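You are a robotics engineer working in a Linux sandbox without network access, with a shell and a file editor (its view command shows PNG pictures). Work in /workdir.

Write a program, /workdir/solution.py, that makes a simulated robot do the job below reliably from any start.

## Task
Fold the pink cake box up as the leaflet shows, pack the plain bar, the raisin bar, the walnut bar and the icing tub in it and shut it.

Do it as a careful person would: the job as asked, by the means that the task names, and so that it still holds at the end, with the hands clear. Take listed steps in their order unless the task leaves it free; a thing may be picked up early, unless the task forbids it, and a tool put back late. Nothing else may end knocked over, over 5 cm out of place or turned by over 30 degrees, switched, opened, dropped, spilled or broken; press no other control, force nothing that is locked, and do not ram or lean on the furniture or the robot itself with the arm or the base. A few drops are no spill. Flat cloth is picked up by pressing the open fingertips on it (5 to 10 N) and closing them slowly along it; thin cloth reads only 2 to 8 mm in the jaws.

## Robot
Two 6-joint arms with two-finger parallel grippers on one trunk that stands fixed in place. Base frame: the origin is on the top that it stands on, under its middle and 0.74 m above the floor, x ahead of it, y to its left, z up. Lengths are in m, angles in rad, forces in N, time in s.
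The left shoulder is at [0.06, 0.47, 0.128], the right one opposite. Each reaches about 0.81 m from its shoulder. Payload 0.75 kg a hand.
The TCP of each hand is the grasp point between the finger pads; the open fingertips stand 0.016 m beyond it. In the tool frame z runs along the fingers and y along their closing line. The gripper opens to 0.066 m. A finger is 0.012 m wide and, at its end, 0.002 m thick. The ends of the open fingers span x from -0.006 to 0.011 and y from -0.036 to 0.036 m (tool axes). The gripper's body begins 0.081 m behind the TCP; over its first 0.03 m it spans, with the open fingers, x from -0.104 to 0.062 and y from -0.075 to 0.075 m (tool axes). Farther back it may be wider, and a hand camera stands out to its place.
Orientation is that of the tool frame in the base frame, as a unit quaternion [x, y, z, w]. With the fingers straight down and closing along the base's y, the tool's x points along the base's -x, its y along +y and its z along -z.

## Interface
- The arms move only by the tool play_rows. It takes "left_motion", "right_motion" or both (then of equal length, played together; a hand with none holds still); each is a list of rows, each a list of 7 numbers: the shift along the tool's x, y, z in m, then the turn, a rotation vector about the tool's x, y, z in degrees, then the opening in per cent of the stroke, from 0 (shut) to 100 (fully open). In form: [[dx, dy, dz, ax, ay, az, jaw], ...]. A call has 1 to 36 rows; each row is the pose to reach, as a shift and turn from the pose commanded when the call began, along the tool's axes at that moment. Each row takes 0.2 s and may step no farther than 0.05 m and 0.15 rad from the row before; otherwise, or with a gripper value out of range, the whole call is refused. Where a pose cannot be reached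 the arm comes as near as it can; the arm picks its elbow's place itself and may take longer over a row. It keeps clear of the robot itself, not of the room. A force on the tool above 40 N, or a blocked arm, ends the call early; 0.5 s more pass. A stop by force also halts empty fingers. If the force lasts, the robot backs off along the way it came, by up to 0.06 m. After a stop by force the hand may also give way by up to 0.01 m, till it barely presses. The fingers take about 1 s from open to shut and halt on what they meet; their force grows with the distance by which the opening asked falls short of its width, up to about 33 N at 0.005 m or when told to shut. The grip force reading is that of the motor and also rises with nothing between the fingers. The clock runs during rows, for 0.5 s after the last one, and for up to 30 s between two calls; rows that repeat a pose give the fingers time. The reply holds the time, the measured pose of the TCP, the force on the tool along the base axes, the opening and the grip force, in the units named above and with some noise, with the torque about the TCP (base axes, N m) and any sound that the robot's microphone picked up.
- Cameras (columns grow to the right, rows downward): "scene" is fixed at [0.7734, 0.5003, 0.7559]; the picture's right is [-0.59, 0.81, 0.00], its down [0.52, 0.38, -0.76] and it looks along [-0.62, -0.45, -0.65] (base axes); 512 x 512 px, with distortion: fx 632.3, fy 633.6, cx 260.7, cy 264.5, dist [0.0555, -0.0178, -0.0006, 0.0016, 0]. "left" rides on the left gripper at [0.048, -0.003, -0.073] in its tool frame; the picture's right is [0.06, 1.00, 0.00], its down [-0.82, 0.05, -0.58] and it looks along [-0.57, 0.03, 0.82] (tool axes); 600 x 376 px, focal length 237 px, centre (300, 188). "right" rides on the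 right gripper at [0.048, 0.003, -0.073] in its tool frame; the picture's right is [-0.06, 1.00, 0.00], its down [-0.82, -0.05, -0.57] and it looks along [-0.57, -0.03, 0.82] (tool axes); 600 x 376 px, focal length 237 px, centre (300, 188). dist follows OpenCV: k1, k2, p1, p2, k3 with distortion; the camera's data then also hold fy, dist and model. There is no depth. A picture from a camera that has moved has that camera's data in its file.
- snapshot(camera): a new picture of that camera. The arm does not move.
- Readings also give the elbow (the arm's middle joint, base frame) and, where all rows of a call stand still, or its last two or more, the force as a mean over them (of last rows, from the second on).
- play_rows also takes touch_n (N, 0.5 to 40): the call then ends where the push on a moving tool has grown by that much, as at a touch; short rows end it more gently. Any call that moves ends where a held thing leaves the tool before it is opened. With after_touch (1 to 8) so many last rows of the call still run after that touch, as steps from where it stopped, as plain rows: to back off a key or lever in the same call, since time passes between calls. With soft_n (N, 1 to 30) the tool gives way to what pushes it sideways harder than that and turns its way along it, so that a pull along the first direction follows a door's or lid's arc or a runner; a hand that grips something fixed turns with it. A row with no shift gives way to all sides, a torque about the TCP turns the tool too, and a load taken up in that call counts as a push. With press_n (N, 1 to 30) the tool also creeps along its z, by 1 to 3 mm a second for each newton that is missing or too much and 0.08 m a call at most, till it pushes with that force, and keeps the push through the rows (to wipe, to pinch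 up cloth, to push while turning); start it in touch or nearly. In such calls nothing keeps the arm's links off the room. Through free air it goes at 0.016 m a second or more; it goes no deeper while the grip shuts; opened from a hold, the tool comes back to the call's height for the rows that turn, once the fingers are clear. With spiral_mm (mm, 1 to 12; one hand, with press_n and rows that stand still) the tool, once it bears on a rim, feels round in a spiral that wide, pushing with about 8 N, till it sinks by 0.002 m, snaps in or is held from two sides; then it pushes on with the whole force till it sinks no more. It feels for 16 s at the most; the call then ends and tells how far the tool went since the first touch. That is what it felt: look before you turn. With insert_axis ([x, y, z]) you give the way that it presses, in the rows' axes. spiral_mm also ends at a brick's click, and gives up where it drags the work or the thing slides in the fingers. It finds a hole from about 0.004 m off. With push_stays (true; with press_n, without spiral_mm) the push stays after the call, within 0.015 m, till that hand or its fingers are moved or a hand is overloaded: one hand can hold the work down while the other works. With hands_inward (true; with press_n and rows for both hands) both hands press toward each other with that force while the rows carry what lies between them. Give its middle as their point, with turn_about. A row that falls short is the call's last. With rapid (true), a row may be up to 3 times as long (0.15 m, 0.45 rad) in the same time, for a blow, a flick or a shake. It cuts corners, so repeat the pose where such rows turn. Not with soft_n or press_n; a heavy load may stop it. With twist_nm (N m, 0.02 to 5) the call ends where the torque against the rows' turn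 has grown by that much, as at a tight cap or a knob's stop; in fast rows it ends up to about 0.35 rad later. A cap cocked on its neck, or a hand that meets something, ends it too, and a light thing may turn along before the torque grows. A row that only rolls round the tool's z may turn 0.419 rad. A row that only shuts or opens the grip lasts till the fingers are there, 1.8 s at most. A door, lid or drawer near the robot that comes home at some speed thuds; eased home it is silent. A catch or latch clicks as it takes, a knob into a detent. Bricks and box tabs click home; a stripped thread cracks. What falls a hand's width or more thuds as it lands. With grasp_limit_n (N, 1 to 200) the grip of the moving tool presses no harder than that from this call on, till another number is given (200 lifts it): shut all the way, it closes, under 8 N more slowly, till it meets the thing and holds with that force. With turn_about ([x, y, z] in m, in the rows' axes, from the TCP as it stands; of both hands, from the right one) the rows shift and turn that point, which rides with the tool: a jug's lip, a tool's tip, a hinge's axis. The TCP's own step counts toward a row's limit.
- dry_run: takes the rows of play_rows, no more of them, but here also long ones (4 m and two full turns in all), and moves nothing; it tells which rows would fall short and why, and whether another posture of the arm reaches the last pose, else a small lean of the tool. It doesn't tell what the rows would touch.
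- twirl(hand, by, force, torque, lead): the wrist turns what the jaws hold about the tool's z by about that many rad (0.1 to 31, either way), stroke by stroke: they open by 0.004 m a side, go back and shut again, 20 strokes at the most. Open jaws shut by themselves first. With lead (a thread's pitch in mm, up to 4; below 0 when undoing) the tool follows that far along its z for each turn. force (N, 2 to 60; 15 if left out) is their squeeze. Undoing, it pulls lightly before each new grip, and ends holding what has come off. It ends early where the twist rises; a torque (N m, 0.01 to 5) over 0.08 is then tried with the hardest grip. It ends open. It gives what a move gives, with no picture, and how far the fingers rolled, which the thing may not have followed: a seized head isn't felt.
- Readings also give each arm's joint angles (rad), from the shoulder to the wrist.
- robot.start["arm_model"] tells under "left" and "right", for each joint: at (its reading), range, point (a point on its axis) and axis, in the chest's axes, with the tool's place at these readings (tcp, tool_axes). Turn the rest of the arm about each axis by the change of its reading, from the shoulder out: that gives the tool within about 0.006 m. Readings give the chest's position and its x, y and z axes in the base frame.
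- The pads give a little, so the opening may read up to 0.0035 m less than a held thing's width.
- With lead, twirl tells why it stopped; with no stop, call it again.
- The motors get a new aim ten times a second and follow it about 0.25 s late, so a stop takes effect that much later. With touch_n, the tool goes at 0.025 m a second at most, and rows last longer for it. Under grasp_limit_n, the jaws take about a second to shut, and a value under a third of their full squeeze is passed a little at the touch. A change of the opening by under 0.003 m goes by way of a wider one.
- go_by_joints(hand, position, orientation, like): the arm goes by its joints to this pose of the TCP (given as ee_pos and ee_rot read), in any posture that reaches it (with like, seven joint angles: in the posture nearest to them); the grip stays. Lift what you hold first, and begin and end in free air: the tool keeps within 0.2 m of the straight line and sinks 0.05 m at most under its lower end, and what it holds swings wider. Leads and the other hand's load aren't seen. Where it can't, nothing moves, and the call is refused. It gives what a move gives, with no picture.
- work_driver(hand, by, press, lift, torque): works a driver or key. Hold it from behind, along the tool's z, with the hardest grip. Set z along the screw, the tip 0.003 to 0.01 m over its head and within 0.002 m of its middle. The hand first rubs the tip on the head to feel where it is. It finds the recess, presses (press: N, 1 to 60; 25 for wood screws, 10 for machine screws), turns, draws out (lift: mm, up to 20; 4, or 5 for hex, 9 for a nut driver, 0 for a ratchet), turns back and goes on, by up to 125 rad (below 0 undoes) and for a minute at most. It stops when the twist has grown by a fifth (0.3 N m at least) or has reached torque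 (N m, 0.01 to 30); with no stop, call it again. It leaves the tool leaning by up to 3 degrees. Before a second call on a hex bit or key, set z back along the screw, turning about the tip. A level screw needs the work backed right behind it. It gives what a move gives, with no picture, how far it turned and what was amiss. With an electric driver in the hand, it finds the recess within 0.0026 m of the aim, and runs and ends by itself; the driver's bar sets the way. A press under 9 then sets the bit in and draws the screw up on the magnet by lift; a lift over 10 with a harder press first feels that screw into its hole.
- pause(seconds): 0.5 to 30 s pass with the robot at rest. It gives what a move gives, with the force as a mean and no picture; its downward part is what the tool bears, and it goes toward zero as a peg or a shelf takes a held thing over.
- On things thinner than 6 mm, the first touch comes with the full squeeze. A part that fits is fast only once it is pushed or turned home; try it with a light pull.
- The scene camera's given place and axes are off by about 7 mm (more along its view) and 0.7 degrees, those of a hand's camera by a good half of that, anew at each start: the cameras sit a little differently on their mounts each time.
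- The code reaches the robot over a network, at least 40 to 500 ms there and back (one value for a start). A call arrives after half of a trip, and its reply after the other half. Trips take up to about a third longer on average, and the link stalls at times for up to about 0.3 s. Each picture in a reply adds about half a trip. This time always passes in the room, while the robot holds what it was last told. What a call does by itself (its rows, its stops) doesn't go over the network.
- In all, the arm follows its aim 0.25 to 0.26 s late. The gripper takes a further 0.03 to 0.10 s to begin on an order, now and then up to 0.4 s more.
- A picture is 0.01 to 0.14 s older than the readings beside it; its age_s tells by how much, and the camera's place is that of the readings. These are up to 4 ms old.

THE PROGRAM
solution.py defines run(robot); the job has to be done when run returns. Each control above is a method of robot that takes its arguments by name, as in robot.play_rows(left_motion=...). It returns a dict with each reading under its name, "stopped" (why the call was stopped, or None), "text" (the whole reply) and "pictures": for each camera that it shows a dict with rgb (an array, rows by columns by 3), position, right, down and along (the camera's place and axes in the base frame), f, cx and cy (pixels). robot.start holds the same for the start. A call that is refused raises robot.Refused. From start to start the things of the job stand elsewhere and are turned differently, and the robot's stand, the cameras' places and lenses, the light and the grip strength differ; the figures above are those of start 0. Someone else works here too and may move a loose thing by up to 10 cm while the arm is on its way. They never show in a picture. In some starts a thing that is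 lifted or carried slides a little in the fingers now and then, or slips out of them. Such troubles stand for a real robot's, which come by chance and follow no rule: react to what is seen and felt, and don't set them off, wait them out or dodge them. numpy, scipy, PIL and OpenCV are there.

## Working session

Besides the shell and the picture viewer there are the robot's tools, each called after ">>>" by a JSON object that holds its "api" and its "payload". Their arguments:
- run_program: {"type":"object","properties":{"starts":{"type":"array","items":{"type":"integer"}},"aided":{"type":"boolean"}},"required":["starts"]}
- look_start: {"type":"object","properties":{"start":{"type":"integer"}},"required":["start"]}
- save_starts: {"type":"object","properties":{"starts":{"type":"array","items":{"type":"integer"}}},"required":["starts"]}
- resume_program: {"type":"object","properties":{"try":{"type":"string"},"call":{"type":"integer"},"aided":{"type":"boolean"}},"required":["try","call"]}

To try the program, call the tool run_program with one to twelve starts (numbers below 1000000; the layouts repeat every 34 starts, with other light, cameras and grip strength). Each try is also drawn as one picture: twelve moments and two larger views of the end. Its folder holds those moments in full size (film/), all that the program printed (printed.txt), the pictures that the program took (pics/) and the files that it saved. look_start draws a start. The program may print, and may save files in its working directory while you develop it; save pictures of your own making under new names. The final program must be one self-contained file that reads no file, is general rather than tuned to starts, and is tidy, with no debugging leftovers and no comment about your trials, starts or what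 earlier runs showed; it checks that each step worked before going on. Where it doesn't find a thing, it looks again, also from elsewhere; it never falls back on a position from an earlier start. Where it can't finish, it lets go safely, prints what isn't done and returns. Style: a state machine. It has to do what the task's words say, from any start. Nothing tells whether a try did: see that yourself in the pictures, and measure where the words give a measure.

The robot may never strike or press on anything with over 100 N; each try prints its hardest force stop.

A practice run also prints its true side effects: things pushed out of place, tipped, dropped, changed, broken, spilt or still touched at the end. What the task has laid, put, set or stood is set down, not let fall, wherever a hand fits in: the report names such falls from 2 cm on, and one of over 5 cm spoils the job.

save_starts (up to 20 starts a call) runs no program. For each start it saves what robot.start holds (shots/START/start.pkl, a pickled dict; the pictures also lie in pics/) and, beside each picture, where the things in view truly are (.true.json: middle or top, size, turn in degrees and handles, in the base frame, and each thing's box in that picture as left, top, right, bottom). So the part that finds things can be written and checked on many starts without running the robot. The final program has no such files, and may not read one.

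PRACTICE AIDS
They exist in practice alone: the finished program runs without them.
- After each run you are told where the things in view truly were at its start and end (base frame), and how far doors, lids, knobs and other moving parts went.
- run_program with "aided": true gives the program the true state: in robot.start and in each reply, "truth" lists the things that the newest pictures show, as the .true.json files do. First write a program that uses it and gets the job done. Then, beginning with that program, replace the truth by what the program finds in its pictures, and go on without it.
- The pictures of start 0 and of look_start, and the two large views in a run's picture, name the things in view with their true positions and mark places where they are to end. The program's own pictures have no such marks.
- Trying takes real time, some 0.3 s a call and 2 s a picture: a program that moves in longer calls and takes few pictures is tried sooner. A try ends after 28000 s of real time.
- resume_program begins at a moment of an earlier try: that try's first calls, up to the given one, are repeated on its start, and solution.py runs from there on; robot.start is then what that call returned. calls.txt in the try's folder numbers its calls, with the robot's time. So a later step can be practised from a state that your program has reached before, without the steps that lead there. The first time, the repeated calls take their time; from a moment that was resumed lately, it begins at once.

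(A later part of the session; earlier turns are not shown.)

```bash
cd /workdir; s=1045; awk '/== pack the icing tub/,0' runs/048_start$s/out.txt | cut -c1-200; cat dev/h3.py
```

```text
== pack the icing tub 1 t=1152 [520]  box[228.   3.  -2.] fe-=90 in+=91 out-=90 top-=88 front=87 in-=91 back=86 fe+=90 out+=90 wing-=92 top+=88 lid=-33 be+=90 wing+=93
   seen [-0.6  0.8 -0.1] 
items pla[-39.6 -40.4  12. ] y0 t0 | rai[-38.5  42.7  12. ] y-2 t0 | wal[ 13.4 -38.6  12. ] y-1 t0 | ici[20.6 40.7 13. ] y80 t0
   in box Thing(place=array([20.2, 40. ,  2. ]), heading=np.float64(-87.34853839460993), score=0.907647967338562)
[527]   gripped box[227.   3.  -2.] fe-=90 out-=90 top-=88 in-=91 be-=90 back=86 wing-=92 lid=-32 wing+=93 tuck=2
[528]   half box[227.   3.  -3.] fe-=90 out-=90 top-=88 in-=91 be-=90 back=86 wing-=92 lid=17 wing+=93 tuck=10
[539]   rolled box[234.   3.  -3.] fe-=90 in+=91 top-=88 back=86 out+=90 wing-=92 top+=88 lid=51 be+=90 tuck=85
[539]     r tip[ 53.5 -68.7 113.1] F[1.5 0.5 1.9] w1
[539]     l tip[-63.5  37.9  26.9] F[-1.4 -1.4 -0.3] w0
== crease the tuck 1 t=1224 [550]  box[234.   4.  -3.] fe-=90 in+=91 out-=90 top-=88 in-=91 be-=90 back=86 fe+=90 out+=90 wing-=92 top+=88 lid=16 be+=90 wing+=93 tuck=48
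   seen [-0.7 -0.1  0.2] 
[564]   lowered box[240.   3.  -5.] in+=91 front=87 back=86 fe+=90 out+=90 wing-=92 top+=88 lid=50 wing+=93 tuck=47
[564]     r tip[ 36.6  33.1 139.1] F[-1.6 -2.   0.9] w56
[564]     l tip[-69.   37.6  33.5] F[-0.8 -1.1 -1.1] w0
[571]   entering box[237.   4.  -4.] in+=91 front=87 back=86 fe+=90 out+=90 wing-=92 top+=88 lid=56 wing+=93 tuck=74
[571]     r tip[29.1 34.4 98.1] F[-2.9 -3.1  5.4] w45
  STOP[574] stopped in row 2 (right hand): the held thing left the tool; the commanded pose is now the measured one
[575]   in box[231.   0.  -6.] fe-=90 in+=91 front=87 back=87 fe+=90 out+=90 top+=88 lid=86 wing+=93 tuck=-17
[575]     r tip[55.2 27.1 66.3] F[-1.4 -3.7  1.8] w28
[575]     l tip[-72.8  35.3  35. ] F[-1.1 -0.7  0.3] w0
[579]   down box[231.   1.  -5.] fe-=90 in+=91 front=87 back=87 fe+=90 out+=90 top+=88 lid=93 wing+=93 tuck=-30
[579]     r tip[57.2 32.4 52.6] F[-0.3 -3.5  1.6] w38
[581]   squared box[223.   0.  -6.] tilt1 z2 fe-=90 in+=91 front=87 back=90 fe+=90 out+=90 top+=88 lid=91 wing+=93 tuck=-23
[581]     r tip[53.4 30.4 51.4] F[ 2.3 -2.   0.3] w28
[581]     l tip[-71.1  34.2  34.3] F[-3.4 -0.5  0.1] w0
== shut the lid 1 t=1304 [589]  box[226.   0.  -7.] fe-=90 in+=91 out-=90 top-=88 front=88 in-=91 fe+=90 out+=90 wing-=92 top+=88 lid=57 wing+=93 tuck=-6
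   seen [-1.8 -0.1  0.6] wing+=104/93
[596]   gripped box[226.   1.  -7.] in+=91 out-=90 top-=88 front=88 out+=90 wing-=92 top+=88 lid=57 wing+=93 tuck=-3
[596]     r tip[ 71.3 -67.8 136.5] F[-0.8 -0.8  1. ] w0
[597]   half box[226.   0.  -7.] in+=91 out-=90 top-=88 front=88 out+=90 wing-=92 top+=88 lid=58 wing+=93 tuck=11
[597]     r tip[ 75.9 -68.3 127.1] F[-1.4 -1.4  0.7] w0
[607]   rolled box[238.   0.  -9.] tilt1 z3 in+=91 out-=90 top-=88 front=88 out+=90 wing-=92 top+=88 lid=52 wing+=93 tuck=78
[607]     r tip[ 72.6 -70.2 105.6] F[ 4.  -0.8 12.7] w1
[607]     l tip[-65.8  38.5  26.2] F[-0.6  1.3  0.5] w0
== crease the tuck 2 t=1372 [618]  box[226.   0.  -7.] in+=91 out-=90 top-=88 front=88 fe+=90 out+=90 wing-=92 top+=88 lid=45 wing+=93 tuck=24
   seen [-0.6 -0.7  0.1] 
[625]   gripped box[228.   0.  -7.] in+=91 out-=90 top-=88 front=88 fe+=90 out+=90 wing-=92 top+=88 lid=46 wing+=93 tuck=23
[625]     r tip[ 60.9 -66.8 148.1] F[-2.  -1.8  1.4] w1
[626]   half box[228.   1.  -7.] in+=91 out-=90 top-=88 front=88 fe+=90 out+=90 wing-=92 top+=88 lid=46 wing+=93 tuck=23
[634]   rolled box[241.  -1.  -9.] tilt1 z3 in+=91 out-=90 top-=88 front=88 fe+=90 out+=90 wing-=92 top+=88 lid=51 wing+=93 tuck=80
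[634]     r tip[ 71.8 -71.2 107.8] F[ 3.3 -1.5 16.8] w1
[634]     l tip[-65.9  37.5  26.4] F[ 0.6 -0.7  0.1] w0
== crease the tuck 3 t=1438 [645]  box[227.  -2.  -8.] in+=91 out-=90 top-=88 front=88 fe+=90 out+=90 wing-=92 top+=88 lid=46 wing+=93 tuck=28
   seen [-0.7 -0.2  0.8] 
[650]   gripped box[227.  -1.  -8.] in+=91 out-=90 top-=88 front=88 fe+=90 out+=90 wing-=92 top+=88 lid=45 wing+=93 tuck=29
[650]     r tip[ 62.2 -66.  148.9] F[1.3 0.1 0.1] w1
[651]   half box[228.  -1.  -8.] in+=91 out-=90 top-=88 front=88 fe+=90 out+=90 wing-=92 top+=88 lid=45 wing+=93 tuck=29
[657]   rolled box[241.  -1.  -9.] tilt1 z3 in+=91 out-=90 top-=88 front=88 fe+=90 out+=90 wing-=92 top+=88 lid=49 wing+=93 tuck=82
[657]     r tip[ 70.6 -67.9 108.6] F[ 3.7 -1.4 15.2] w1
[657]     l tip[-65.3  37.4  27. ] F[0.5 1.7 1.4] w0
== crease the tuck 4 t=1502 [668]  box[228.  -4.  -8.] in+=91 out-=90 top-=88 front=88 fe+=90 out+=90 wing-=92 top+=88 lid=46 wing+=92 tuck=30
   seen [-0.5  0.2  0.2] 
Giving up: could not crease the tuck. Not done: shutting.
MARK 668 end
import sys; sys.path.insert(0,'/workdir/dev')
from lib import *
L=pickle.load(open(f'/workdir/runs/{sys.argv[1]}/log.pkl','rb')); a,b=int(sys.argv[2]),int(sys.argv[3]); keys=sys.argv[4:]
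last={}
for n,name,r,cams,tb,err,*_ in L:
    if a<=n<=b and tb and name!="snapshot":
        B=Box(*tb[0]); s=f"{n} t{r['clock']:.0f} {tb[0]} tilt{tb[2]}"
        for side in SIDES:
            arm=Arm(side,r); arm.errors=err[side]
            if np.abs(arm.q-last.get(side,0)).max()>.004: s+=f" {arm.name[0]}{B.own(arm.pose()[0]).round()} F{(B.axes.T@arm.force).round()} w{arm.width:.0f}"
            last[side]=arm.q
        print(s,' '.join(f'{sn(k)}={v:.0f}' for k,v in tb[1].items() if sn(k) in keys))
```

```bash
cd /workdir; export OMP_NUM_THREADS=1; python dev/h3.py 048_start1045 551 582 lid tuck back front; echo; python dev/h3.py 048_start1047 585 660 lid tuck back front | cut -c1-150; grep -E "^(==|Trying|Giving|  STOP|  SHORT|   seen|The box)" runs/048_start1047/out.txt | cut -c1-200 | tail -7
```

```text
551 t1236 [234.   4.  -3.] tilt0 r[  52. -617.  295.] F[ 1. -0. -0.] w66 l[  5. 194. 114.] F[-1. -0.  1.] w0 front=87 back=86 lid=16 tuck=48
552 t1238 [234.   4.  -3.] tilt0 l[-93. 144.  86.] F[-1. -1.  1.] w0 front=87 back=86 lid=16 tuck=48
553 t1240 [234.   4.  -3.] tilt0 l[-85.  34.  27.] F[-1.  3.  1.] w0 front=87 back=86 lid=16 tuck=48
554 t1241 [234.   4.  -3.] tilt0 l[-83.  34.  26.] F[0. 2. 1.] w0 front=87 back=86 lid=16 tuck=48
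555 t1243 [236.   3.  -4.] tilt0 l[-67.  33.  26.] F[0. 3. 0.] w0 front=87 back=86 lid=16 tuck=48
556 t1244 [237.   3.  -4.] tilt0 l[-66.  35.  24.] F[-1. -1. -3.] w0 front=87 back=86 lid=16 tuck=48
557 t1245 [238.   3.  -5.] tilt0 l[-67.  34.  25.] F[-1. -3. -2.] w0 front=87 back=86 lid=15 tuck=48
558 t1246 [238.   3.  -5.] tilt0 l[-68.  32.  32.] F[ 0. -2. -2.] w0 front=87 back=86 lid=15 tuck=48
559 t1253 [238.   3.  -5.] tilt0 r[-40.  -0. 236.] F[-0. -1.  1.] w62 front=87 back=86 lid=15 tuck=47
560 t1255 [238.   3.  -5.] tilt0 r[-30.  28. 183.] F[ 1. -3. -1.] w62 front=87 back=86 lid=15 tuck=47
561 t1256 [238.   3.  -5.] tilt0 r[-24.  27. 180.] F[-0. -1.  1.] w56 front=87 back=86 lid=18 tuck=47
562 t1258 [239.   3.  -5.] tilt0 r[  8.  30. 163.] F[-1. -1. -1.] w56 front=87 back=86 lid=33 tuck=47
563 t1259 [240.   3.  -5.] tilt0 r[ 35.  30. 139.] F[-2. -4.  0.] w56 front=87 back=86 lid=49 tuck=47
564 t1260 [240.   3.  -5.] tilt0 r[ 36.  31. 139.] F[-2. -2.  1.] w56 front=87 back=86 lid=50 tuck=47
565 t1262 [240.   3.  -5.] tilt0 r[ 34.  30. 132.] F[-1. -3. -0.] w55 front=87 back=86 lid=50 tuck=61
566 t1263 [237.   2.  -5.] tilt0 r[ 33.  31. 124.] F[ 1. -4.  1.] w53 front=87 back=86 lid=51 tuck=79
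567 t1264 [237.   3.  -4.] tilt0 r[ 32.  30. 121.] F[-0. -4.  1.] w49 front=87 back=86 lid=52 tuck=93
568 t1266 [237.   3.  -4.] tilt0 r[ 30.  31. 116.] F[-1. -4.  1.] w45 front=87 back=86 lid=53 tuck=107
569 t1267 [236.   4.  -4.] tilt0 r[ 33.  31. 105.] F[-2. -4.  1.] w40 front=87 back=86 lid=58 tuck=116
570 t1269 [236.   4.  -4.] tilt0 r[32. 30. 98.] F[-0.  0.  3.] w48 front=87 back=86 lid=56 tuck=70
571 t1270 [237.   4.  -4.] tilt0 r[30. 31. 98.] F[-3. -3.  5.] w45 front=87 back=86 lid=56 tuck=74
572 t1271 [236.   4.  -5.] tilt0 r[35. 30. 90.] F[2. 2. 9.] w46 front=87 back=86 lid=60 tuck=71
573 t1272 [235.   3.  -5.] tilt0 r[40. 31. 88.] F[3. 2. 8.] w49 front=87 back=86 lid=63 tuck=63
574 t1274 [231.  -1.  -6.] tilt0 r[61. 29. 73.] F[1. 0. 0.] w25 l[-67.  34.  35.] F[-0.  0.  1.] w0 front=87 back=87 lid=82 tuck=-16
575 t1275 [231.   0.  -6.] tilt0 r[61. 31. 66.] F[-1. -4.  2.] w28 front=87 back=87 lid=86 tuck=-17
576 t1276 [231.   0.  -6.] tilt0 r[60. 34. 74.] F[3. 4. 2.] w34 front=87 back=87 lid=84 tuck=-31
577 t1278 [231.   1.  -6.] tilt0 r[59. 33. 68.] F[-2. -3.  2.] w38 front=87 back=87 lid=85 tuck=-26
578 t1279 [231.   1.  -5.] tilt0 r[59. 33. 60.] F[-2. -4.  1.] w38 front=87 back=87 lid=89 tuck=-27
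579 t1280 [231.   1.  -5.] tilt0 r[59. 34. 53.] F[-0. -4.  2.] w38 front=87 back=87 lid=93 tuck=-30
580 t1281 [229.   0.  -6.] tilt2 r[56. 35. 53.] F[ 0. -2.  1.] w33 l[-69.  32.  34.] F[-2. -1.  1.] w0 front=87 back=87 lid=93 tuck=-25
581 t1282 [223.   0.  -6.] tilt1 r[59. 34. 51.] F[ 2. -2.  0.] w28 l[-65.  32.  34.] F[-3. -1.  0.] w0 front=87 back=90 lid=91 tuck=-23
582 t1288 [222.   0.  -6.] tilt0 r[58. 35. 51.] F[ 2. -1.  1.] w29 front=88 back=91 lid=88 tuck=-23

585 t1447 [244.   0.  -2.] tilt0 r[  43. -608.  286.] F[-1.  2. -3.] w40 l[-106.  152.  103.] F[ 0. -1.  0.] w0 back=86 lid=17 front=86 tuck=47
586 t1448 [244.   0.  -2.] tilt0 r[  44. -610.  291.] F[-1.  0. -3.] w40 back=86 lid=17 front=86 tuck=47
587 t1454 [244.   0.  -2.] tilt0 r[  -9. -185.  192.] F[ 0. -1.  0.] w66 l[-24. 186. 199.] F[ 0. -1. -1.] w66 back=86 lid=17 front=86 tuck=47
590 t1461 [244.   0.  -2.] tilt0 r[  43. -610.  292.] F[ 1. -0. -2.] w66 l[ -8. 604. 290.] F[ 1.  1. -1.] w66 back=86 lid=17 front=86 tuck=47
592 t1474 [244.   0.  -2.] tilt0 r[  42. -611.  296.] F[ 1. -1. -0.] w66 l[  4. 200. 114.] F[-1.  0.  2.] w0 back=86 lid=17 front=86 tuck=47
593 t1476 [244.   0.  -2.] tilt0 l[-93. 148.  84.] F[ 0. -0.  1.] w0 back=86 lid=17 front=86 tuck=47
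594 t1478 [244.   0.  -2.] tilt0 l[-89.  37.  26.] F[0. 3. 2.] w0 back=86 lid=17 front=86 tuck=47
595 t1479 [244.   0.  -2.] tilt0 l[-86.  39.  25.] F[ 0.  2. -1.] w0 back=86 lid=17 front=86 tuck=47
596 t1480 [244.   0.  -2.] tilt0 l[-86.  38.  26.] F[ 1. -0. -0.] w0 back=86 lid=17 front=86 tuck=47
597 t1482 [247.   0.  -3.] tilt0 l[-72.  37.  27.] F[-1.  2. -1.] w0 back=86 lid=17 front=86 tuck=47
598 t1483 [248.   0.  -4.] tilt0 l[-72.  34.  27.] F[-1.  1. -0.] w0 back=86 lid=17 front=86 tuck=47
599 t1484 [249.   0.  -4.] tilt0 l[-72.  35.  26.] F[-1.  1. -0.] w0 back=86 lid=17 front=86 tuck=47
600 t1491 [249.   0.  -4.] tilt0 r[-42.   2. 236.] F[ 0. -3. -0.] w62 back=86 lid=17 front=86 tuck=47
601 t1493 [249.   0.  -4.] tilt0 r[-31.  30. 184.] F[ 1. -4. -0.] w62 back=86 lid=17 front=86 tuck=47
602 t1494 [249.   0.  -4.] tilt0 r[-33.  32. 184.] F[ 1. -4.  0.] w62 back=86 lid=17 front=86 tuck=47
603 t1495 [249.   0.  -4.] tilt0 r[-27.  31. 179.] F[ 0. -0.  2.] w56 back=86 lid=17 front=86 tuck=47
604 t1497 [249.   0.  -4.] tilt0 r[  4.  32. 163.] F[-2. -4.  0.] w56 back=86 lid=33 front=86 tuck=47
605 t1499 [251.   1.  -5.] tilt0 r[ 31.  35. 139.] F[-2. -5. -1.] w56 back=86 lid=48 front=86 tuck=47
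606 t1500 [251.   1.  -5.] tilt0 back=86 lid=48 front=86 tuck=47
607 t1501 [251.   1.  -5.] tilt0 r[ 28.  31. 134.] F[-1. -3.  2.] w55 back=86 lid=48 front=86 tuck=63
608 t1503 [250.   1.  -4.] tilt0 r[ 30.  32. 127.] F[-1. -4.  1.] w53 back=86 lid=51 front=86 tuck=78
609 t1504 [250.   1.  -4.] tilt0 r[ 25.  32. 120.] F[-1. -4.  0.] w50 back=86 lid=51 front=86 tuck=98
610 t1505 [249.   2.  -4.] tilt0 r[ 24.  32. 118.] F[-1. -5.  1.] w44 back=86 lid=52 front=86 tuck=111
611 t1506 [249.   2.  -4.] tilt0 r[ 25.  33. 106.] F[-2. -4.  1.] w41 back=86 lid=54 front=86 tuck=123
612 t1508 [250.   2.  -4.] tilt0 r[27. 34. 99.] F[-3. -5.  0.] w40 back=86 lid=58 front=86 tuck=124
613 t1509 [250.   2.  -4.] tilt0 r[28. 34. 93.] F[-3. -4.  0.] w40 back=86 lid=61 front=86 tuck=124
614 t1510 [249.   2.  -4.] tilt0 r[33. 33. 87.] F[1. 1. 2.] w40 back=86 lid=66 front=86 tuck=121
615 t1512 [249.   1.  -4.] tilt0 r[38. 32. 79.] F[5. 6. 0.] w35 back=86 lid=73 front=86 tuck=117
616 t1513 [254.   1.  -5.] tilt0 r[37. 32. 84.] F[ 4.  5. -0.] w29 back=86 lid=73 front=86 tuck=119
617 t1514 [253.   0.  -5.] tilt0 r[48. 34. 80.] F[4. 6. 2.] w33 back=86 lid=79 front=86 tuck=93
618 t1516 [253.   0.  -5.] tilt0 r[48. 35. 70.] F[-2. -5.  1.] w38 back=86 lid=84 front=86 tuck=92
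619 t1517 [254.   2.  -5.] tilt0 r[49. 35. 70.] F[-3. -7.  9.] w37 back=86 lid=84 front=86 tuck=92
620 t1518 [254.   2.  -5.] tilt1 r[52. 36. 70.] F[-0. -5. 19.] w36 back=86 lid=84 front=86 tuck=92
621 t1520 [254.   3.  -5.] tilt0 r[52. 35. 69.] F[ 1. -1. 16.] w31 back=86 lid=84 front=88 tuck=92
622 t1522 [250.   1.  -5.] tilt0 r[50. 35. 69.] F[ 3.  2. 17.] w27 back=86 lid=85 front=91 tuck=95
623 t1527 [249.   1.  -5.] tilt0 r[50. 34. 69.] F[ 2.  1. 16.] w27 back=86 lid=85 front=91 tuck=96
624 t1530 [250.   1.  -5.] tilt0 r[ 66.   4. 169.] F[ 0. -0. -2.] w29 back=86 lid=84 front=91 tuck=94
625 t1533 [250.   1.  -5.] tilt0 l[-108.  153.   96.] F[ 1. -3. -1.] w0 back=86 lid=84 front=91 tuck=94
626 t1538 [250.   1.  -5.] tilt0 r[   7. -185.  195.] F[2. 2. 1.] w66 l[-26. 187. 194.] F[-1.  0. -2.] w66 back=86 lid=84 front=91 tuck=94
629 t1544 [250.   1.  -5.] tilt0 r[  68. -606.  292.] F[-0. -0. -2.] w66 l[-44. 600. 291.] F[ 0.  0. -1.] w66 back=86 lid=84 front=91 tuck=94
631 t1556 [250.   1.  -5.] tilt0 r[  68. -606.  295.] F[ 1.  0. -1.] w66 l[ -1. 206. 115.] F[1. 0. 1.] w0 back=86 lid=84 front=91 tuck=94
632 t1558 [250.   1.  -5.] tilt0 l[-95. 148.  84.] F[-0. -0.  1.] w0 back=86 lid=84 front=91 tuck=94
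633 t1560 [250.   1.  -5.] tilt0 l[-87.  38.  30.] F[0. 4. 1.] w0 back=86 lid=84 front=91 tuck=94
634 t1561 [250.   1.  -5.] tilt0 l[-87.  36.  27.] F[-0.  2.  1.] w0 back=86 lid=84 front=91 tuck=94
635 t1562 [250.   1.  -5.] tilt0 l[-86.  38.  26.] F[1. 1. 1.] w0 back=86 lid=84 front=91 tuck=94
636 t1564 [252.   1.  -6.] tilt0 l[-72.  37.  25.] F[-2.  2.  1.] w0 back=86 lid=84 front=91 tuck=94
637 t1565 [254.   1.  -7.] tilt0 l[-72.  36.  25.] F[-1.  2. -0.] w0 back=86 lid=84 front=91 tuck=94
638 t1570 [254.   1.  -7.] tilt0 r[ 42.   2. 117.] F[-3. -3.  1.] w58 back=86 lid=84 front=91 tuck=94
639 t1572 [254.   1.  -7.] tilt0 r[52. 36. 65.] F[-3. -4. -0.] w58 back=86 lid=83 front=91 tuck=94
640 t1573 [254.   1.  -7.] tilt0 r[52. 35. 64.] F[-0.  1. -0.] w58 back=86 lid=83 front=91 tuck=94
641 t1575 [254.   1.  -7.] tilt0 r[51. 33. 56.] F[-1. -2.  2.] w47 back=86 lid=85 front=91 tuck=93
642 t1576 [254.   1.  -7.] tilt0 r[43. 36. 82.] F[3. 6. 0.] w46 back=86 lid=87 front=91 tuck=92
643 t1578 [254.   1.  -7.] tilt0 r[ 36.  34. 109.] F[ 3.  5. -1.] w46 back=86 lid=87 front=91 tuck=92
644 t1579 [254.   1.  -7.] tilt0 r[ 35.  33. 109.] F[ 1.  2. -2.] w46 back=86 lid=87 front=91 tuck=92
645 t1580 [254.   1.  -7.] tilt0 r[ 28.  34. 112.] F[-3. -4. -1.] w44 l[-71.  34.  26.] F[-1. -0.  0.] w0 back=86 lid=87 front=91 tuck=92
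646 t1582 [254.   1.  -7.] tilt0 r[ 33.  35. 111.] F[ 3.  5. -0.] w52 back=86 lid=87 front=91 tuck=92
647 t1584 [254.   1.  -7.] tilt0 r[ 32.  35. 112.] F[-2. -5.  1.] w49 back=86 lid=87 front=91 tuck=92
648 t1586 [254.   1.  -7.] tilt0 r[ 30.  34. 105.] F[-2. -5.  1.] w44 back=86 lid=87 front=91 tuck=92
649 t1587 [254.   1.  -7.] tilt0 r[ 24.  33. 104.] F[-3. -4. -0.] w41 back=86 lid=87 front=91 tuck=92
650 t1589 [254.   1.  -7.] tilt0 r[ 28.  33. 100.] F[-3. -5. -0.] w39 back=86 lid=87 front=91 tuck=92
651 t1590 [254.   1.  -7.] tilt0 r[30. 33. 92.] F[-3. -5.  0.] w39 back=86 lid=87 front=91 tuck=92
652 t1591 [254.   1.  -7.] tilt0 r[32. 35. 87.] F[-3. -4.  1.] w37 back=86 lid=88 front=91 tuck=91
653 t1592 [255.   1.  -7.] tilt0 r[34. 32. 79.] F[ 4.  6. -2.] w32 back=87 lid=91 front=91 tuck=88
654 t1594 [255.   1.  -7.] tilt0 r[45. 32. 81.] F[ 3.  4. -1.] w28 back=87 lid=91 front=91 tuck=88
655 t1595 [255.   1.  -7.] tilt0 r[49. 34. 77.] F[ 4.  5. -1.] w33 back=87 lid=91 front=91 tuck=88
656 t1596 [255.   1.  -7.] tilt0 r[53. 33. 70.] F[-4. -4.  0.] w38 back=87 lid=91 front=91 tuck=88
657 t1597 [255.   1.  -7.] tilt0 r[52. 34. 59.] F[-4. -4. -1.] w38 back=87 lid=91 front=91 tuck=88
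658 t1598 [255.   1.  -7.] tilt0 r[51. 35. 55.] F[-3. -4. -0.] w38 back=87 lid=92 front=91 tuck=88
659 t1600 [254.   0.  -7.] tilt0 r[52. 35. 53.] F[-0. -1.  1.] w32 back=87 lid=93 front=91 tuck=86
660 t1602 [252.  -1.  -8.] tilt0 r[54. 35. 53.] F[-2. -4.  0.] w29 back=87 lid=93 front=91 tuck=86
== crease the tuck 1 t=1461 [591]  box[244.   0.  -2.] in-=91 top-=88 be-=90 out-=90 wing-=93 fe-=90 back=86 lid=17 be+=90 wing+=93 out+=90 tuck=47 fe+=90 top+=88 in+=91
   seen [-1.7 -0.1  0.4] 
== shut the lid 1 t=1544 [630]  box[250.   1.  -5.] in-=91 top-=88 out-=90 wing-=93 fe-=90 lid=84 front=91 wing+=93 out+=90 tuck=94 fe+=90 top+=88 in+=91
   seen [-1.7 -0.2  0.3] wing-=124/93 wing+=118/93
== shut the lid 2 t=1624 [668]  box[253.   0.  -8.] in-=91 top-=88 out-=90 wing-=93 back=87 lid=93 front=91 wing+=93 out+=90 tuck=86 top+=88 in+=91
   seen [-1.4 -0.6  0.3] wing-=125/93 wing+=118/93
The box is folded, packed and shut.
```

```bash
cd /workdir; for s in 1028 1034 1049 1035 1038 1041 1047 1050 1052 1026 1045 1053; do echo "#### $s"; grep -E "lowered box|entering box| in box\[| down box|== shut" runs/048_start$s/out.txt | sed -E 's/(fe|be|in|out|top|wing)[+-]=-?[0-9]+ ?//g' | tr '\n' '|' | cut -c1-520; echo; done; for s in 0 2 3 5 7 10 19 23 24; do echo "#### $s"; grep -E "lowered box|entering box| in box\[| down box|== shut" runs/046_start$s/out.txt | sed -E 's/(fe|be|in|out|top|wing)[+-]=-?[0-9]+ ?//g' | tr '\n' '|' | cut -c1-520; echo; done
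```

```text
#### 1028
[275]   pulled down box[ 273. -105.    1.] front=88 back=86 |[309]   pulled down box[ 272. -106.    0.] back=86 |[530]   lowered box[247.   3.  -2.] front=88 back=86 lid=50 tuck=46|[537]   entering box[246.   3.  -2.] front=88 back=86 lid=65 tuck=118|[540]   in box[246.   3.  -2.] front=88 back=86 lid=76 tuck=98|[544]   down box[246.   2.  -2.] front=88 back=86 lid=92 tuck=87|== shut the lid 1 t=1287 [554]  box[245.   1.  -3.] front=88 lid=93 tuck=86|

#### 1034
[248]   pulled down box[ 318. -104.    0.] front=88 back=86 |[282]   pulled down box[ 317. -103.    1.] back=86 |[498]   lowered box[259.   4.  -6.] front=88 back=87 lid=50 tuck=49 |[505]   entering box[254.   3.  -5.] front=88 back=87 lid=66 tuck=120 |[508]   in box[254.   2.  -5.] front=88 back=87 lid=80 tuck=95 |[512]   down box[254.   2.  -5.] front=88 back=87 lid=95 tuck=84 |== shut the lid 1 t=1196 [522]  box[251.   1.  -6.] front=88 lid=95 tuck=84 |

#### 1049
[265]   pulled down box[ 324. -104.    0.] back=86 front=86 |[299]   pulled down box[ 323. -105.    0.] back=86 |[526]   lowered box[250.   1. -10.] back=86 front=86 lid=49 tuck=46|[533]   entering box[247.   3.  -9.] back=86 front=86 lid=63 tuck=122|[536]   in box[248.   1.  -8.] back=86 front=86 lid=77 tuck=102|[540]   down box[248.   1.  -8.] back=86 front=86 lid=94 tuck=85|== shut the lid 1 t=1255 [550]  box[245.   1. -10.] front=86 lid=95 tuck=84|

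#### 1035
[281]   pulled down box[280. -97.  -1.] front=88 back=86 |[326]   pulled down box[272. -92.   0.] back=86 |[537]   lowered box[245.   7.  -2.] front=88 back=87 lid=53 tuck=47|[544]   entering box[242.   7.  -2.] front=88 back=87 lid=68 tuck=113|[547]   in box[242.   7.  -2.] front=88 back=87 lid=79 tuck=94|[551]   down box[243.   7.  -2.] front=88 back=87 lid=95 tuck=84|== shut the lid 1 t=1465 [561]  box[241.   7.  -3.] front=88 lid=95 tuck=84|

#### 1038
[283]   pulled down box[ 328. -100.    0.] back=86 front=87 |[314]   pulled down box[328. -99.   1.] back=86 |[553]   lowered box[245.   1.  -6.] back=87 front=86 lid=50 tuck=45 |[560]   entering box[241.   0.  -6.] back=87 front=86 lid=64 tuck=116 |[563]   in box[241.   1.  -6.] back=87 front=86 lid=78 tuck=94 |[567]   down box[241.   1.  -6.] back=87 front=86 lid=93 tuck=86 |== shut the lid 1 t=1263 [577]  box[239.   0.  -7.] front=86 lid=94 tuck=85 |

#### 1041
[265]   pulled down box[ 327. -102.   -1.] front=87 back=86 |[302]   pulled down box[ 327. -102.   -2.] back=86 |[521]   lowered box[265.  -6. -10.] front=87 back=86 lid=47 tuck=52|[528]   entering box[259.  -6.  -9.] front=87 back=86 lid=62 tuck=122|[531]   in box[259.  -7. -10.] front=87 back=86 lid=76 tuck=98|[535]   down box[259.  -7.  -9.] front=87 back=86 lid=92 tuck=87|== shut the lid 1 t=1234 [545]  box[256.  -8. -11.] front=87 lid=93 tuck=86|

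#### 1047
[347]   pulled down box[ 328. -105.    1.] back=86 front=87 |[380]   pulled down box[ 327. -104.    1.] back=86 |[606]   lowered box[251.   1.  -5.] back=86 lid=48 front=86 tuck=47 |[613]   entering box[250.   2.  -4.] back=86 lid=61 front=86 tuck=124 |[616]   in box[254.   1.  -5.] back=86 lid=73 front=86 tuck=119 |[620]   down box[254.   2.  -5.] tilt1 z2 back=86 lid=84 front=86 tuck=92 |== shut the lid 1 t=1544 [630]  box[250.   1.  -5.] lid=84 front=91 tuck=94 |[644]   lowered box[254.   1.  -7.] back=86 lid=87

#### 1050
[271]   pulled down box[326. -97.   0.] front=87 back=86 |[306]   pulled down box[326. -96.   1.] back=86 |[526]   lowered box[242.   2.  -3.] front=87 back=87 lid=50 tuck=47 |[533]   entering box[239.   1.  -2.] front=87 back=87 lid=66 tuck=116 |[536]   in box[239.   1.  -3.] front=87 back=87 lid=78 tuck=94 |[540]   down box[239.   1.  -3.] front=87 back=87 lid=93 tuck=86 |== shut the lid 1 t=1288 [550]  box[237.   0.  -4.] front=87 lid=94 tuck=85 |

#### 1052
[256]   pulled down box[ 272. -101.    0.] front=86 back=86 |[290]   pulled down box[ 272. -103.    0.] back=86 |[526]   lowered box[240.   5.  -4.] front=86 back=87 lid=50 tuck=47 |[533]   entering box[235.   4.  -3.] front=86 back=87 lid=64 tuck=116 |[536]   in box[235.   4.  -3.] front=86 back=87 lid=77 tuck=94 |[540]   down box[235.   4.  -3.] front=86 back=87 lid=93 tuck=86 |== shut the lid 1 t=1226 [550]  box[231.   3.  -5.] front=86 lid=94 tuck=85 |

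#### 1026
[254]   pulled down box[ 322. -103.   -1.] front=88 back=86 |[286]   pulled down box[ 322. -101.    0.] back=86 |[524]   lowered box[257.   4.  -7.] front=88 back=86 lid=50 tuck=46|[531]   entering box[254.   3.  -7.] front=88 back=86 lid=63 tuck=122|[534]   in box[255.   1.  -7.] front=88 back=86 lid=78 tuck=99|[538]   down box[254.   1.  -7.] front=88 back=86 lid=95 tuck=84|== shut the lid 1 t=1233 [548]  box[251.   0.  -9.] front=88 lid=95 tuck=84|

#### 1045
[282]   pulled down box[321. -93.   0.] front=87 back=86 |[316]   pulled down box[323. -93.  -1.] back=86 |[564]   lowered box[240.   3.  -5.] front=87 back=86 lid=50 tuck=47|[571]   entering box[237.   4.  -4.] front=87 back=86 lid=56 tuck=74|[575]   in box[231.   0.  -6.] front=87 back=87 lid=86 tuck=-17|[579]   down box[231.   1.  -5.] front=87 back=87 lid=93 tuck=-30|== shut the lid 1 t=1304 [589]  box[226.   0.  -7.] front=88 lid=57 tuck=-6|

#### 1053
[304]   pulled down box[329. -98.   0.] front=84 back=82 |[353]   pulled down box[327. -98.   1.] back=84 |[592]   lowered box[247.   1.  -3.] back=85 lid=48 tuck=46 |[599]   entering box[242.   1.  -1.] front=84 back=85 lid=62 tuck=120 |[602]   in box[244.   0.  -2.] front=84 back=85 lid=76 tuck=109 |[606]   down box[243.   1.  -1.] tilt2 z3 front=84 back=85 lid=86 tuck=88 |== shut the lid 1 t=1379 [616]  box[241.   0.  -1.] front=91 lid=87 tuck=92 |

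#### 0
[267]   pulled down box[323. -97.   1.] back=86 front=88 |[298]   pulled down box[323. -97.   0.] back=86 |[548]   lowered box[244.  -3.  -3.] back=87 front=87 lid=50 tuck=49 |[555]   entering box[240.  -2.  -2.] back=87 front=87 lid=65 tuck=117 |[558]   in box[241.  -3.  -2.] back=87 front=87 lid=77 tuck=95 |[562]   down box[241.  -3.  -2.] back=87 front=87 lid=93 tuck=86 |== shut the lid 1 t=1311 [572]  box[238.  -4.  -4.] front=88 lid=93 tuck=86 |

#### 2
[268]   pulled down box[326. -92.   2.] front=88 back=86 |[316]   pulled down box[326. -90.   0.] back=86 |[545]   lowered box[252.  -3.  -2.] front=88 back=87 lid=50 tuck=48 |[552]   entering box[249.  -4.  -2.] front=88 back=87 lid=64 tuck=118 |[555]   in box[249.  -3.  -2.] front=88 back=87 lid=78 tuck=95 |[559]   down box[250.  -3.  -2.] front=88 back=87 lid=94 tuck=86 |== shut the lid 1 t=1280 [569]  box[247.  -5.  -4.] front=88 lid=94 tuck=85 |

#### 3
[363]   pulled down box[320. -86.   1.] front=85 back=85|[407]   pulled down box[321. -88.   1.] back=85|[630]   lowered box[249.   3.  -2.] front=85 back=86 lid=50 tuck=48|[637]   entering box[247.   2.  -2.] front=85 back=86 lid=63 tuck=120|[640]   in box[247.   1.  -2.] front=85 back=86 lid=77 tuck=99|[644]   down box[247.   1.  -2.] front=85 back=86 lid=93 tuck=85|== shut the lid 1 t=1587 [654]  box[245.   1.  -4.] front=86 lid=93 tuck=85|

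#### 5
[322]   pulled down box[ 321. -101.   -1.] back=86 front=87 |[365]   pulled down box[317. -93.   0.] back=86 |[657]   lowered box[259.   2.  -4.] back=88 front=87 lid=49 tuck=50 |[664]   entering box[258.   3.  -4.] back=88 front=87 lid=62 tuck=120 |[667]   in box[258.   3.  -4.] back=88 front=87 lid=77 tuck=106 |[671]   down box[258.   3.  -4.] back=88 front=87 lid=92 tuck=87 |== shut the lid 1 t=1736 [681]  box[255.   2.  -6.] back=88 front=87 lid=92 tuck=87 |

#### 7
[305]   pulled down box[323. -91.   1.] front=88 back=86 |[341]   pulled down box[323. -92.   1.] back=86 |[557]   lowered box[252.   0.  -4.] front=88 back=87 lid=51 tuck=47|[564]   entering box[250.   0.  -4.] front=88 back=87 lid=66 tuck=118|[567]   in box[249.  -1.  -4.] front=88 back=87 lid=79 tuck=95|[571]   down box[250.  -1.  -4.] front=88 back=87 lid=95 tuck=84|== shut the lid 1 t=1301 [581]  box[248.  -1.  -5.] front=88 lid=94 tuck=85|

#### 10
[263]   pulled down box[272. -91.   2.] front=87 back=86 |[300]   pulled down box[274. -94.   1.] back=86 |[516]   lowered box[245.   6.  -5.] front=86 back=87 lid=50 tuck=47|[523]   entering box[244.   7.  -5.] front=86 back=87 lid=62 tuck=122|[526]   in box[246.   7.  -5.] front=86 back=87 lid=76 tuck=117|[530]   down box[245.   6.  -5.] front=86 back=88 lid=93 tuck=86|== shut the lid 1 t=1290 [540]  box[242.   5.  -6.] front=86 lid=94 tuck=85|

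#### 19
[353]   pulled down box[278. -93.  -1.] front=88 back=86 |[387]   pulled down box[278. -93.  -1.] back=86 |[634]   lowered box[248.   4.  -3.] front=88 back=86 lid=50 tuck=49|[641]   entering box[247.   4.  -4.] front=88 back=86 lid=64 tuck=119|[644]   in box[250.   5.  -4.] front=88 back=86 lid=77 tuck=114|[648]   down box[249.   4.  -4.] front=88 back=86 lid=93 tuck=86|== shut the lid 1 t=1474 [658]  box[244.   3.  -6.] front=88 lid=94 tuck=85|

#### 23
[285]   pulled down box[324. -98.  -1.] front=88 back=86 |[319]   pulled down box[ 324. -101.   -1.] back=86 |[530]   lowered box[252.   3.  -2.] front=87 back=88 lid=49 tuck=49 |[537]   entering box[251.   3.  -2.] front=87 back=88 lid=65 tuck=116 |[540]   in box[251.   3.  -2.] front=87 back=88 lid=75 tuck=97 |[544]   down box[251.   3.  -2.] front=87 back=88 lid=91 tuck=88 |== shut the lid 1 t=1239 [554]  box[249.   2.  -3.] front=87 lid=92 tuck=87 |

#### 24
[380]   pulled down box[ 280. -101.   -1.] front=89 back=86 |[411]   pulled down box[ 279. -100.   -1.] back=86 |[639]   lowered box[251.  -1.  -2.] front=88 back=87 lid=51 tuck=49|[646]   entering box[251.   0.  -2.] front=88 back=87 lid=65 tuck=117|[649]   in box[251.  -1.  -2.] front=88 back=87 lid=80 tuck=95|[653]   down box[251.  -1.  -2.] front=88 back=87 lid=94 tuck=85|== shut the lid 1 t=1740 [663]  box[250.  -1.  -3.] front=88 lid=94 tuck=85|
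```

```bash
cd /workdir; export OMP_NUM_THREADS=1; ls runs/048_start1045 | grep -v -E "png|state" ; sed -n 566,572p runs/048_start1045/calls.txt | cut -c1-300; python dev/h3.py 048_start1045 590 612 lid tuck back front; grep -h "STOP" runs/046_*/out.txt runs/048_*/out.txt | cut -c1-120 | sed -E 's/STOP\[[0-9]+\]//; s/row [0-9]+/row N/' | sort | uniq -c; grep -B3 "STOP.*limit" runs/048_*/out.txt | cut -c1-190
```

```text
calls.txt
film
log.pkl
out.txt
pics
printed.txt
solution.py
566 1262.8 s play_rows
567 1264.0 s play_rows
568 1265.5 s play_rows
569 1267.2 s play_rows
570 1268.8 s play_rows
571 1270.1 s play_rows
572 1271.1 s play_rows
590 t1312 [226.   0.  -7.] tilt0 r[  75. -120.  153.] F[-0.  0.  1.] w66 l[-32. 607. 295.] F[ 1.  1. -0.] w66 front=88 back=91 lid=57 tuck=-6
591 t1313 [226.   0.  -7.] tilt0 r[  73. -120.  151.] F[ 0.  0. -0.] w62 front=88 back=91 lid=57 tuck=-6
592 t1314 [226.   0.  -7.] tilt0 r[ 71. -71. 131.] F[-1. -2.  1.] w62 front=88 back=91 lid=57 tuck=-6
593 t1316 [226.   0.  -7.] tilt0 r[ 74. -69. 142.] F[-0.  0. -2.] w62 front=88 back=91 lid=57 tuck=-6
594 t1316 [226.   0.  -7.] tilt0 r[ 75. -70. 141.] F[1. 1. 0.] w62 front=88 back=91 lid=57 tuck=-6
595 t1317 [226.   0.  -7.] tilt0 r[ 74. -72. 139.] F[1. 1. 0.] w62 front=88 back=91 lid=57 tuck=-6
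596 t1319 [226.   1.  -7.] tilt0 r[ 73. -72. 137.] F[-1. -1.  1.] w0 front=88 back=91 lid=57 tuck=-3
597 t1321 [226.   0.  -7.] tilt0 r[ 78. -72. 127.] F[-1. -1.  1.] w0 front=88 back=91 lid=58 tuck=11
598 t1329 [226.   0.  -7.] tilt0 l[  1. 200. 114.] F[ 0. -1.  0.] w0 front=88 back=91 lid=58 tuck=11
599 t1331 [226.   0.  -7.] tilt0 l[-94. 145.  81.] F[-1. -0.  1.] w0 front=88 back=91 lid=58 tuck=11
600 t1333 [226.   0.  -7.] tilt0 l[-84.  32.  30.] F[-0.  3.  0.] w0 front=88 back=91 lid=58 tuck=11
601 t1334 [226.   0.  -7.] tilt0 l[-85.  36.  23.] F[-0. -1.  0.] w0 front=88 back=91 lid=58 tuck=11
602 t1335 [226.   0.  -7.] tilt0 l[-83.  34.  26.] F[ 0.  2. -1.] w0 front=88 back=91 lid=58 tuck=11
603 t1336 [227.   0.  -7.] tilt0 l[-65.  34.  28.] F[1. 2. 0.] w0 front=88 back=91 lid=58 tuck=11
604 t1338 [227.   0.  -7.] tilt0 l[-65.  33.  28.] F[-0. -1.  1.] w0 front=88 back=91 lid=58 tuck=11
605 t1338 [227.   0.  -7.] tilt0 l[-67.  35.  26.] F[-1.  1.  1.] w0 front=88 back=91 lid=58 tuck=11
606 t1340 [227.   0.  -7.] tilt0 l[-65.  35.  26.] F[-1.  1.  1.] w0 front=88 back=91 lid=58 tuck=11
607 t1343 [238.   0.  -9.] tilt1 r[ 65. -73. 106.] F[ 4. -1. 13.] w1 front=88 back=91 lid=52 tuck=78
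608 t1346 [241.   0.  -9.] tilt1 r[ 63. -73. 106.] F[ 8.  2. 12.] w1 front=88 back=91 lid=52 tuck=79
609 t1350 [226.   0.  -7.] tilt0 r[ 36. -72. 168.] F[ 2.  2. -2.] w40 front=88 back=91 lid=41 tuck=24
610 t1353 [226.   0.  -7.] tilt0 r[  35. -143.  226.] F[ 1.  1. -1.] w40 front=88 back=91 lid=45 tuck=24
611 t1355 [226.   0.  -7.] tilt0 r[  35. -143.  226.] F[ 0.  1. -1.] w40 l[-92. 156.  96.] F[ 0. -3.  0.] w0 front=88 back=91 lid=45 tuck=24
612 t1359 [226.   0.  -7.] tilt0 r[ 102. -606.  284.] F[-1.  1. -3.] w40 front=88 back=91 lid=45 tuck=24
      4    stopped in row N (left hand): the force on the tool passed its limit at 40 N (the readings are from after th
      1    stopped in row N (left hand): the force on the tool passed its limit at 41 N (the readings are from after th
      1    stopped in row N (left hand): the force on the tool passed its limit at 43 N (the readings are from after t
      1    stopped in row N (left hand): the force on the tool passed its limit at 43 N (the readings are from after the
      1    stopped in row N (left hand): the force on the tool passed its limit at 51 N (the readings are from after th
     11    stopped in row N (left hand): the held thing left the tool; the commanded pose is now the measured one
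      2    stopped in row N (right hand): the force on the tool passed its limit at 40 N (the readings are from after t
      2    stopped in row N (right hand): the force on the tool passed its limit at 40 N (the readings are from after th
      1    stopped in row N (right hand): the force on the tool passed its limit at 41 N (the readings are from after th
      1    stopped in row N (right hand): the force on the tool passed its limit at 42 N (the readings are from after 
      1    stopped in row N (right hand): the force on the tool passed its limit at 42 N (the readings are from after t
      1    stopped in row N (right hand): the force on the tool passed its limit at 43 N (the readings are from after t
      2    stopped in row N (right hand): the force on the tool passed its limit at 44 N (the readings are from after th
      1    stopped in row N (right hand): the force on the tool passed its limit at 45 N (the readings are from after t
      1    stopped in row N (right hand): the force on the tool passed its limit at 46 N (the readings are from after t
      2    stopped in row N (right hand): the force on the tool passed its limit at 46 N (the readings are from after th
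      2    stopped in row N (right hand): the force on the tool passed its limit at 47 N (the readings are from after t
      1    stopped in row N (right hand): the force on the tool passed its limit at 47 N (the readings are from after th
      1    stopped in row N (right hand): the force on the tool passed its limit at 48 N (the readings are from after t
      1    stopped in row N (right hand): the force on the tool passed its limit at 48 N (the readings are from after th
      2    stopped in row N (right hand): the force on the tool passed its limit at 49 N (the readings are from after th
      1    stopped in row N (right hand): the force on the tool passed its limit at 50 N (the readings are from after t
      1    stopped in row N (right hand): the force on the tool passed its limit at 50 N (the readings are from after th
      1    stopped in row N (right hand): the force on the tool passed its limit at 51 N (the readings are from after t
      1    stopped in row N (right hand): the force on the tool passed its limit at 52 N (the readings are from after th
      1    stopped in row N (right hand): the force on the tool passed its limit at 54 N (the readings are from after th
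      1    stopped in row N (right hand): the force on the tool passed its limit at 61 N (the readings are from after th
     18    stopped in row N (right hand): the held thing left the tool; the commanded pose is now the measured one
runs/048_start1035/out.txt-survey [1.4 0.9 1.6 1.2 0.9 1.4 1.1 0.9 1.  1.2 1.6 1.4 1.6 1.1 0.5 1.4]
runs/048_start1035/out.txt-gauge [ 2.6 -3.3  0.2] edge 305.5
runs/048_start1035/out.txt-MARK 37 surveyed
runs/048_start1035/out.txt:  STOP[48] stopped in row 3 (right hand): the force on the tool passed its limit at 41 N (the readings are from after the
--
runs/048_start1047/out.txt-[74]   held box[297. -94.  20.] be-=15 wing-=9 back=15
runs/048_start1047/out.txt-[74]     r tip[-105.4  -79.9   33.1] F[ 1.5 -1.9 -3.4] w66
runs/048_start1047/out.txt-[74]     l tip[26.  -0.8  5.4] F[ 1.2  1.5 27. ] w0
runs/048_start1047/out.txt:  STOP[75] stopped in row 15 (left hand): the force on the tool passed its limit at 40 N (the readings are from after the
--
runs/048_start1049/out.txt-[204]   swept box[ 324. -102.   -1.] fe+=153 back=83 front=90 fe-=89 be-=85
runs/048_start1049/out.txt-[204]     r tip[-10.  -24.7   5.5] F[-0.4 -2.1 26. ] w0
runs/048_start1049/out.txt-[204]     l tip[54.  64.9 21.9] F[-0.7  0.8  1. ] w17
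runs/048_start1049/out.txt:  STOP[207] stopped in row 1 (right hand): the force on the tool passed its limit at 40 N (the readings are from after the
--
runs/048_start1053/out.txt-[162]   swept box[ 319. -103.   -1.] front=90 fe+=-13 fe-=155 back=83 be+=-31
runs/048_start1053/out.txt-[162]     r tip[ 54.5 -64.8  23. ] F[-0.4 -0.3  0.3] w17
runs/048_start1053/out.txt-[162]     l tip[-7.2 22.2  5. ] F[-0.8  2.8 26.4] w0
runs/048_start1053/out.txt:  STOP[163] stopped in row 1 (left hand): the force on the tool passed its limit at 40 N (the readings are from after the 
--
runs/048_start1053/out.txt-[190]   swept box[ 318. -104.   -2.] front=88 fe+=152 fe-=88 back=83 be-=-27
runs/048_start1053/out.txt-[190]     r tip[ -6.8 -25.3   5.1] F[-1.5 -1.5 26.5] w0
runs/048_start1053/out.txt-[190]     l tip[55.3 65.5 22.3] F[-1.6  2.3  0.4] w17
runs/048_start1053/out.txt:  STOP[193] stopped in row 1 (right hand): the force on the tool passed its limit at 40 N (the readings are from after the
--
runs/048_start1053/out.txt-[268]   level box[328. -95.   0.] front=81 fe+=87 fe-=118 out-=95 back=82 top-=68 in-=18 be-=-26 be+=86
runs/048_start1053/out.txt-[268]     r tip[  1.4 -80.5  49.6] F[-3.5 -4.8  4.2] w49
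runs/048_start1053/out.txt-[268]     l tip[-6.2 26.3  1.2] F[-0.4 -0.2 23.5] w0
runs/048_start1053/out.txt:  STOP[271] stopped in row 2 (right hand): the force on the tool passed its limit at 46 N (the readings are from after the
```

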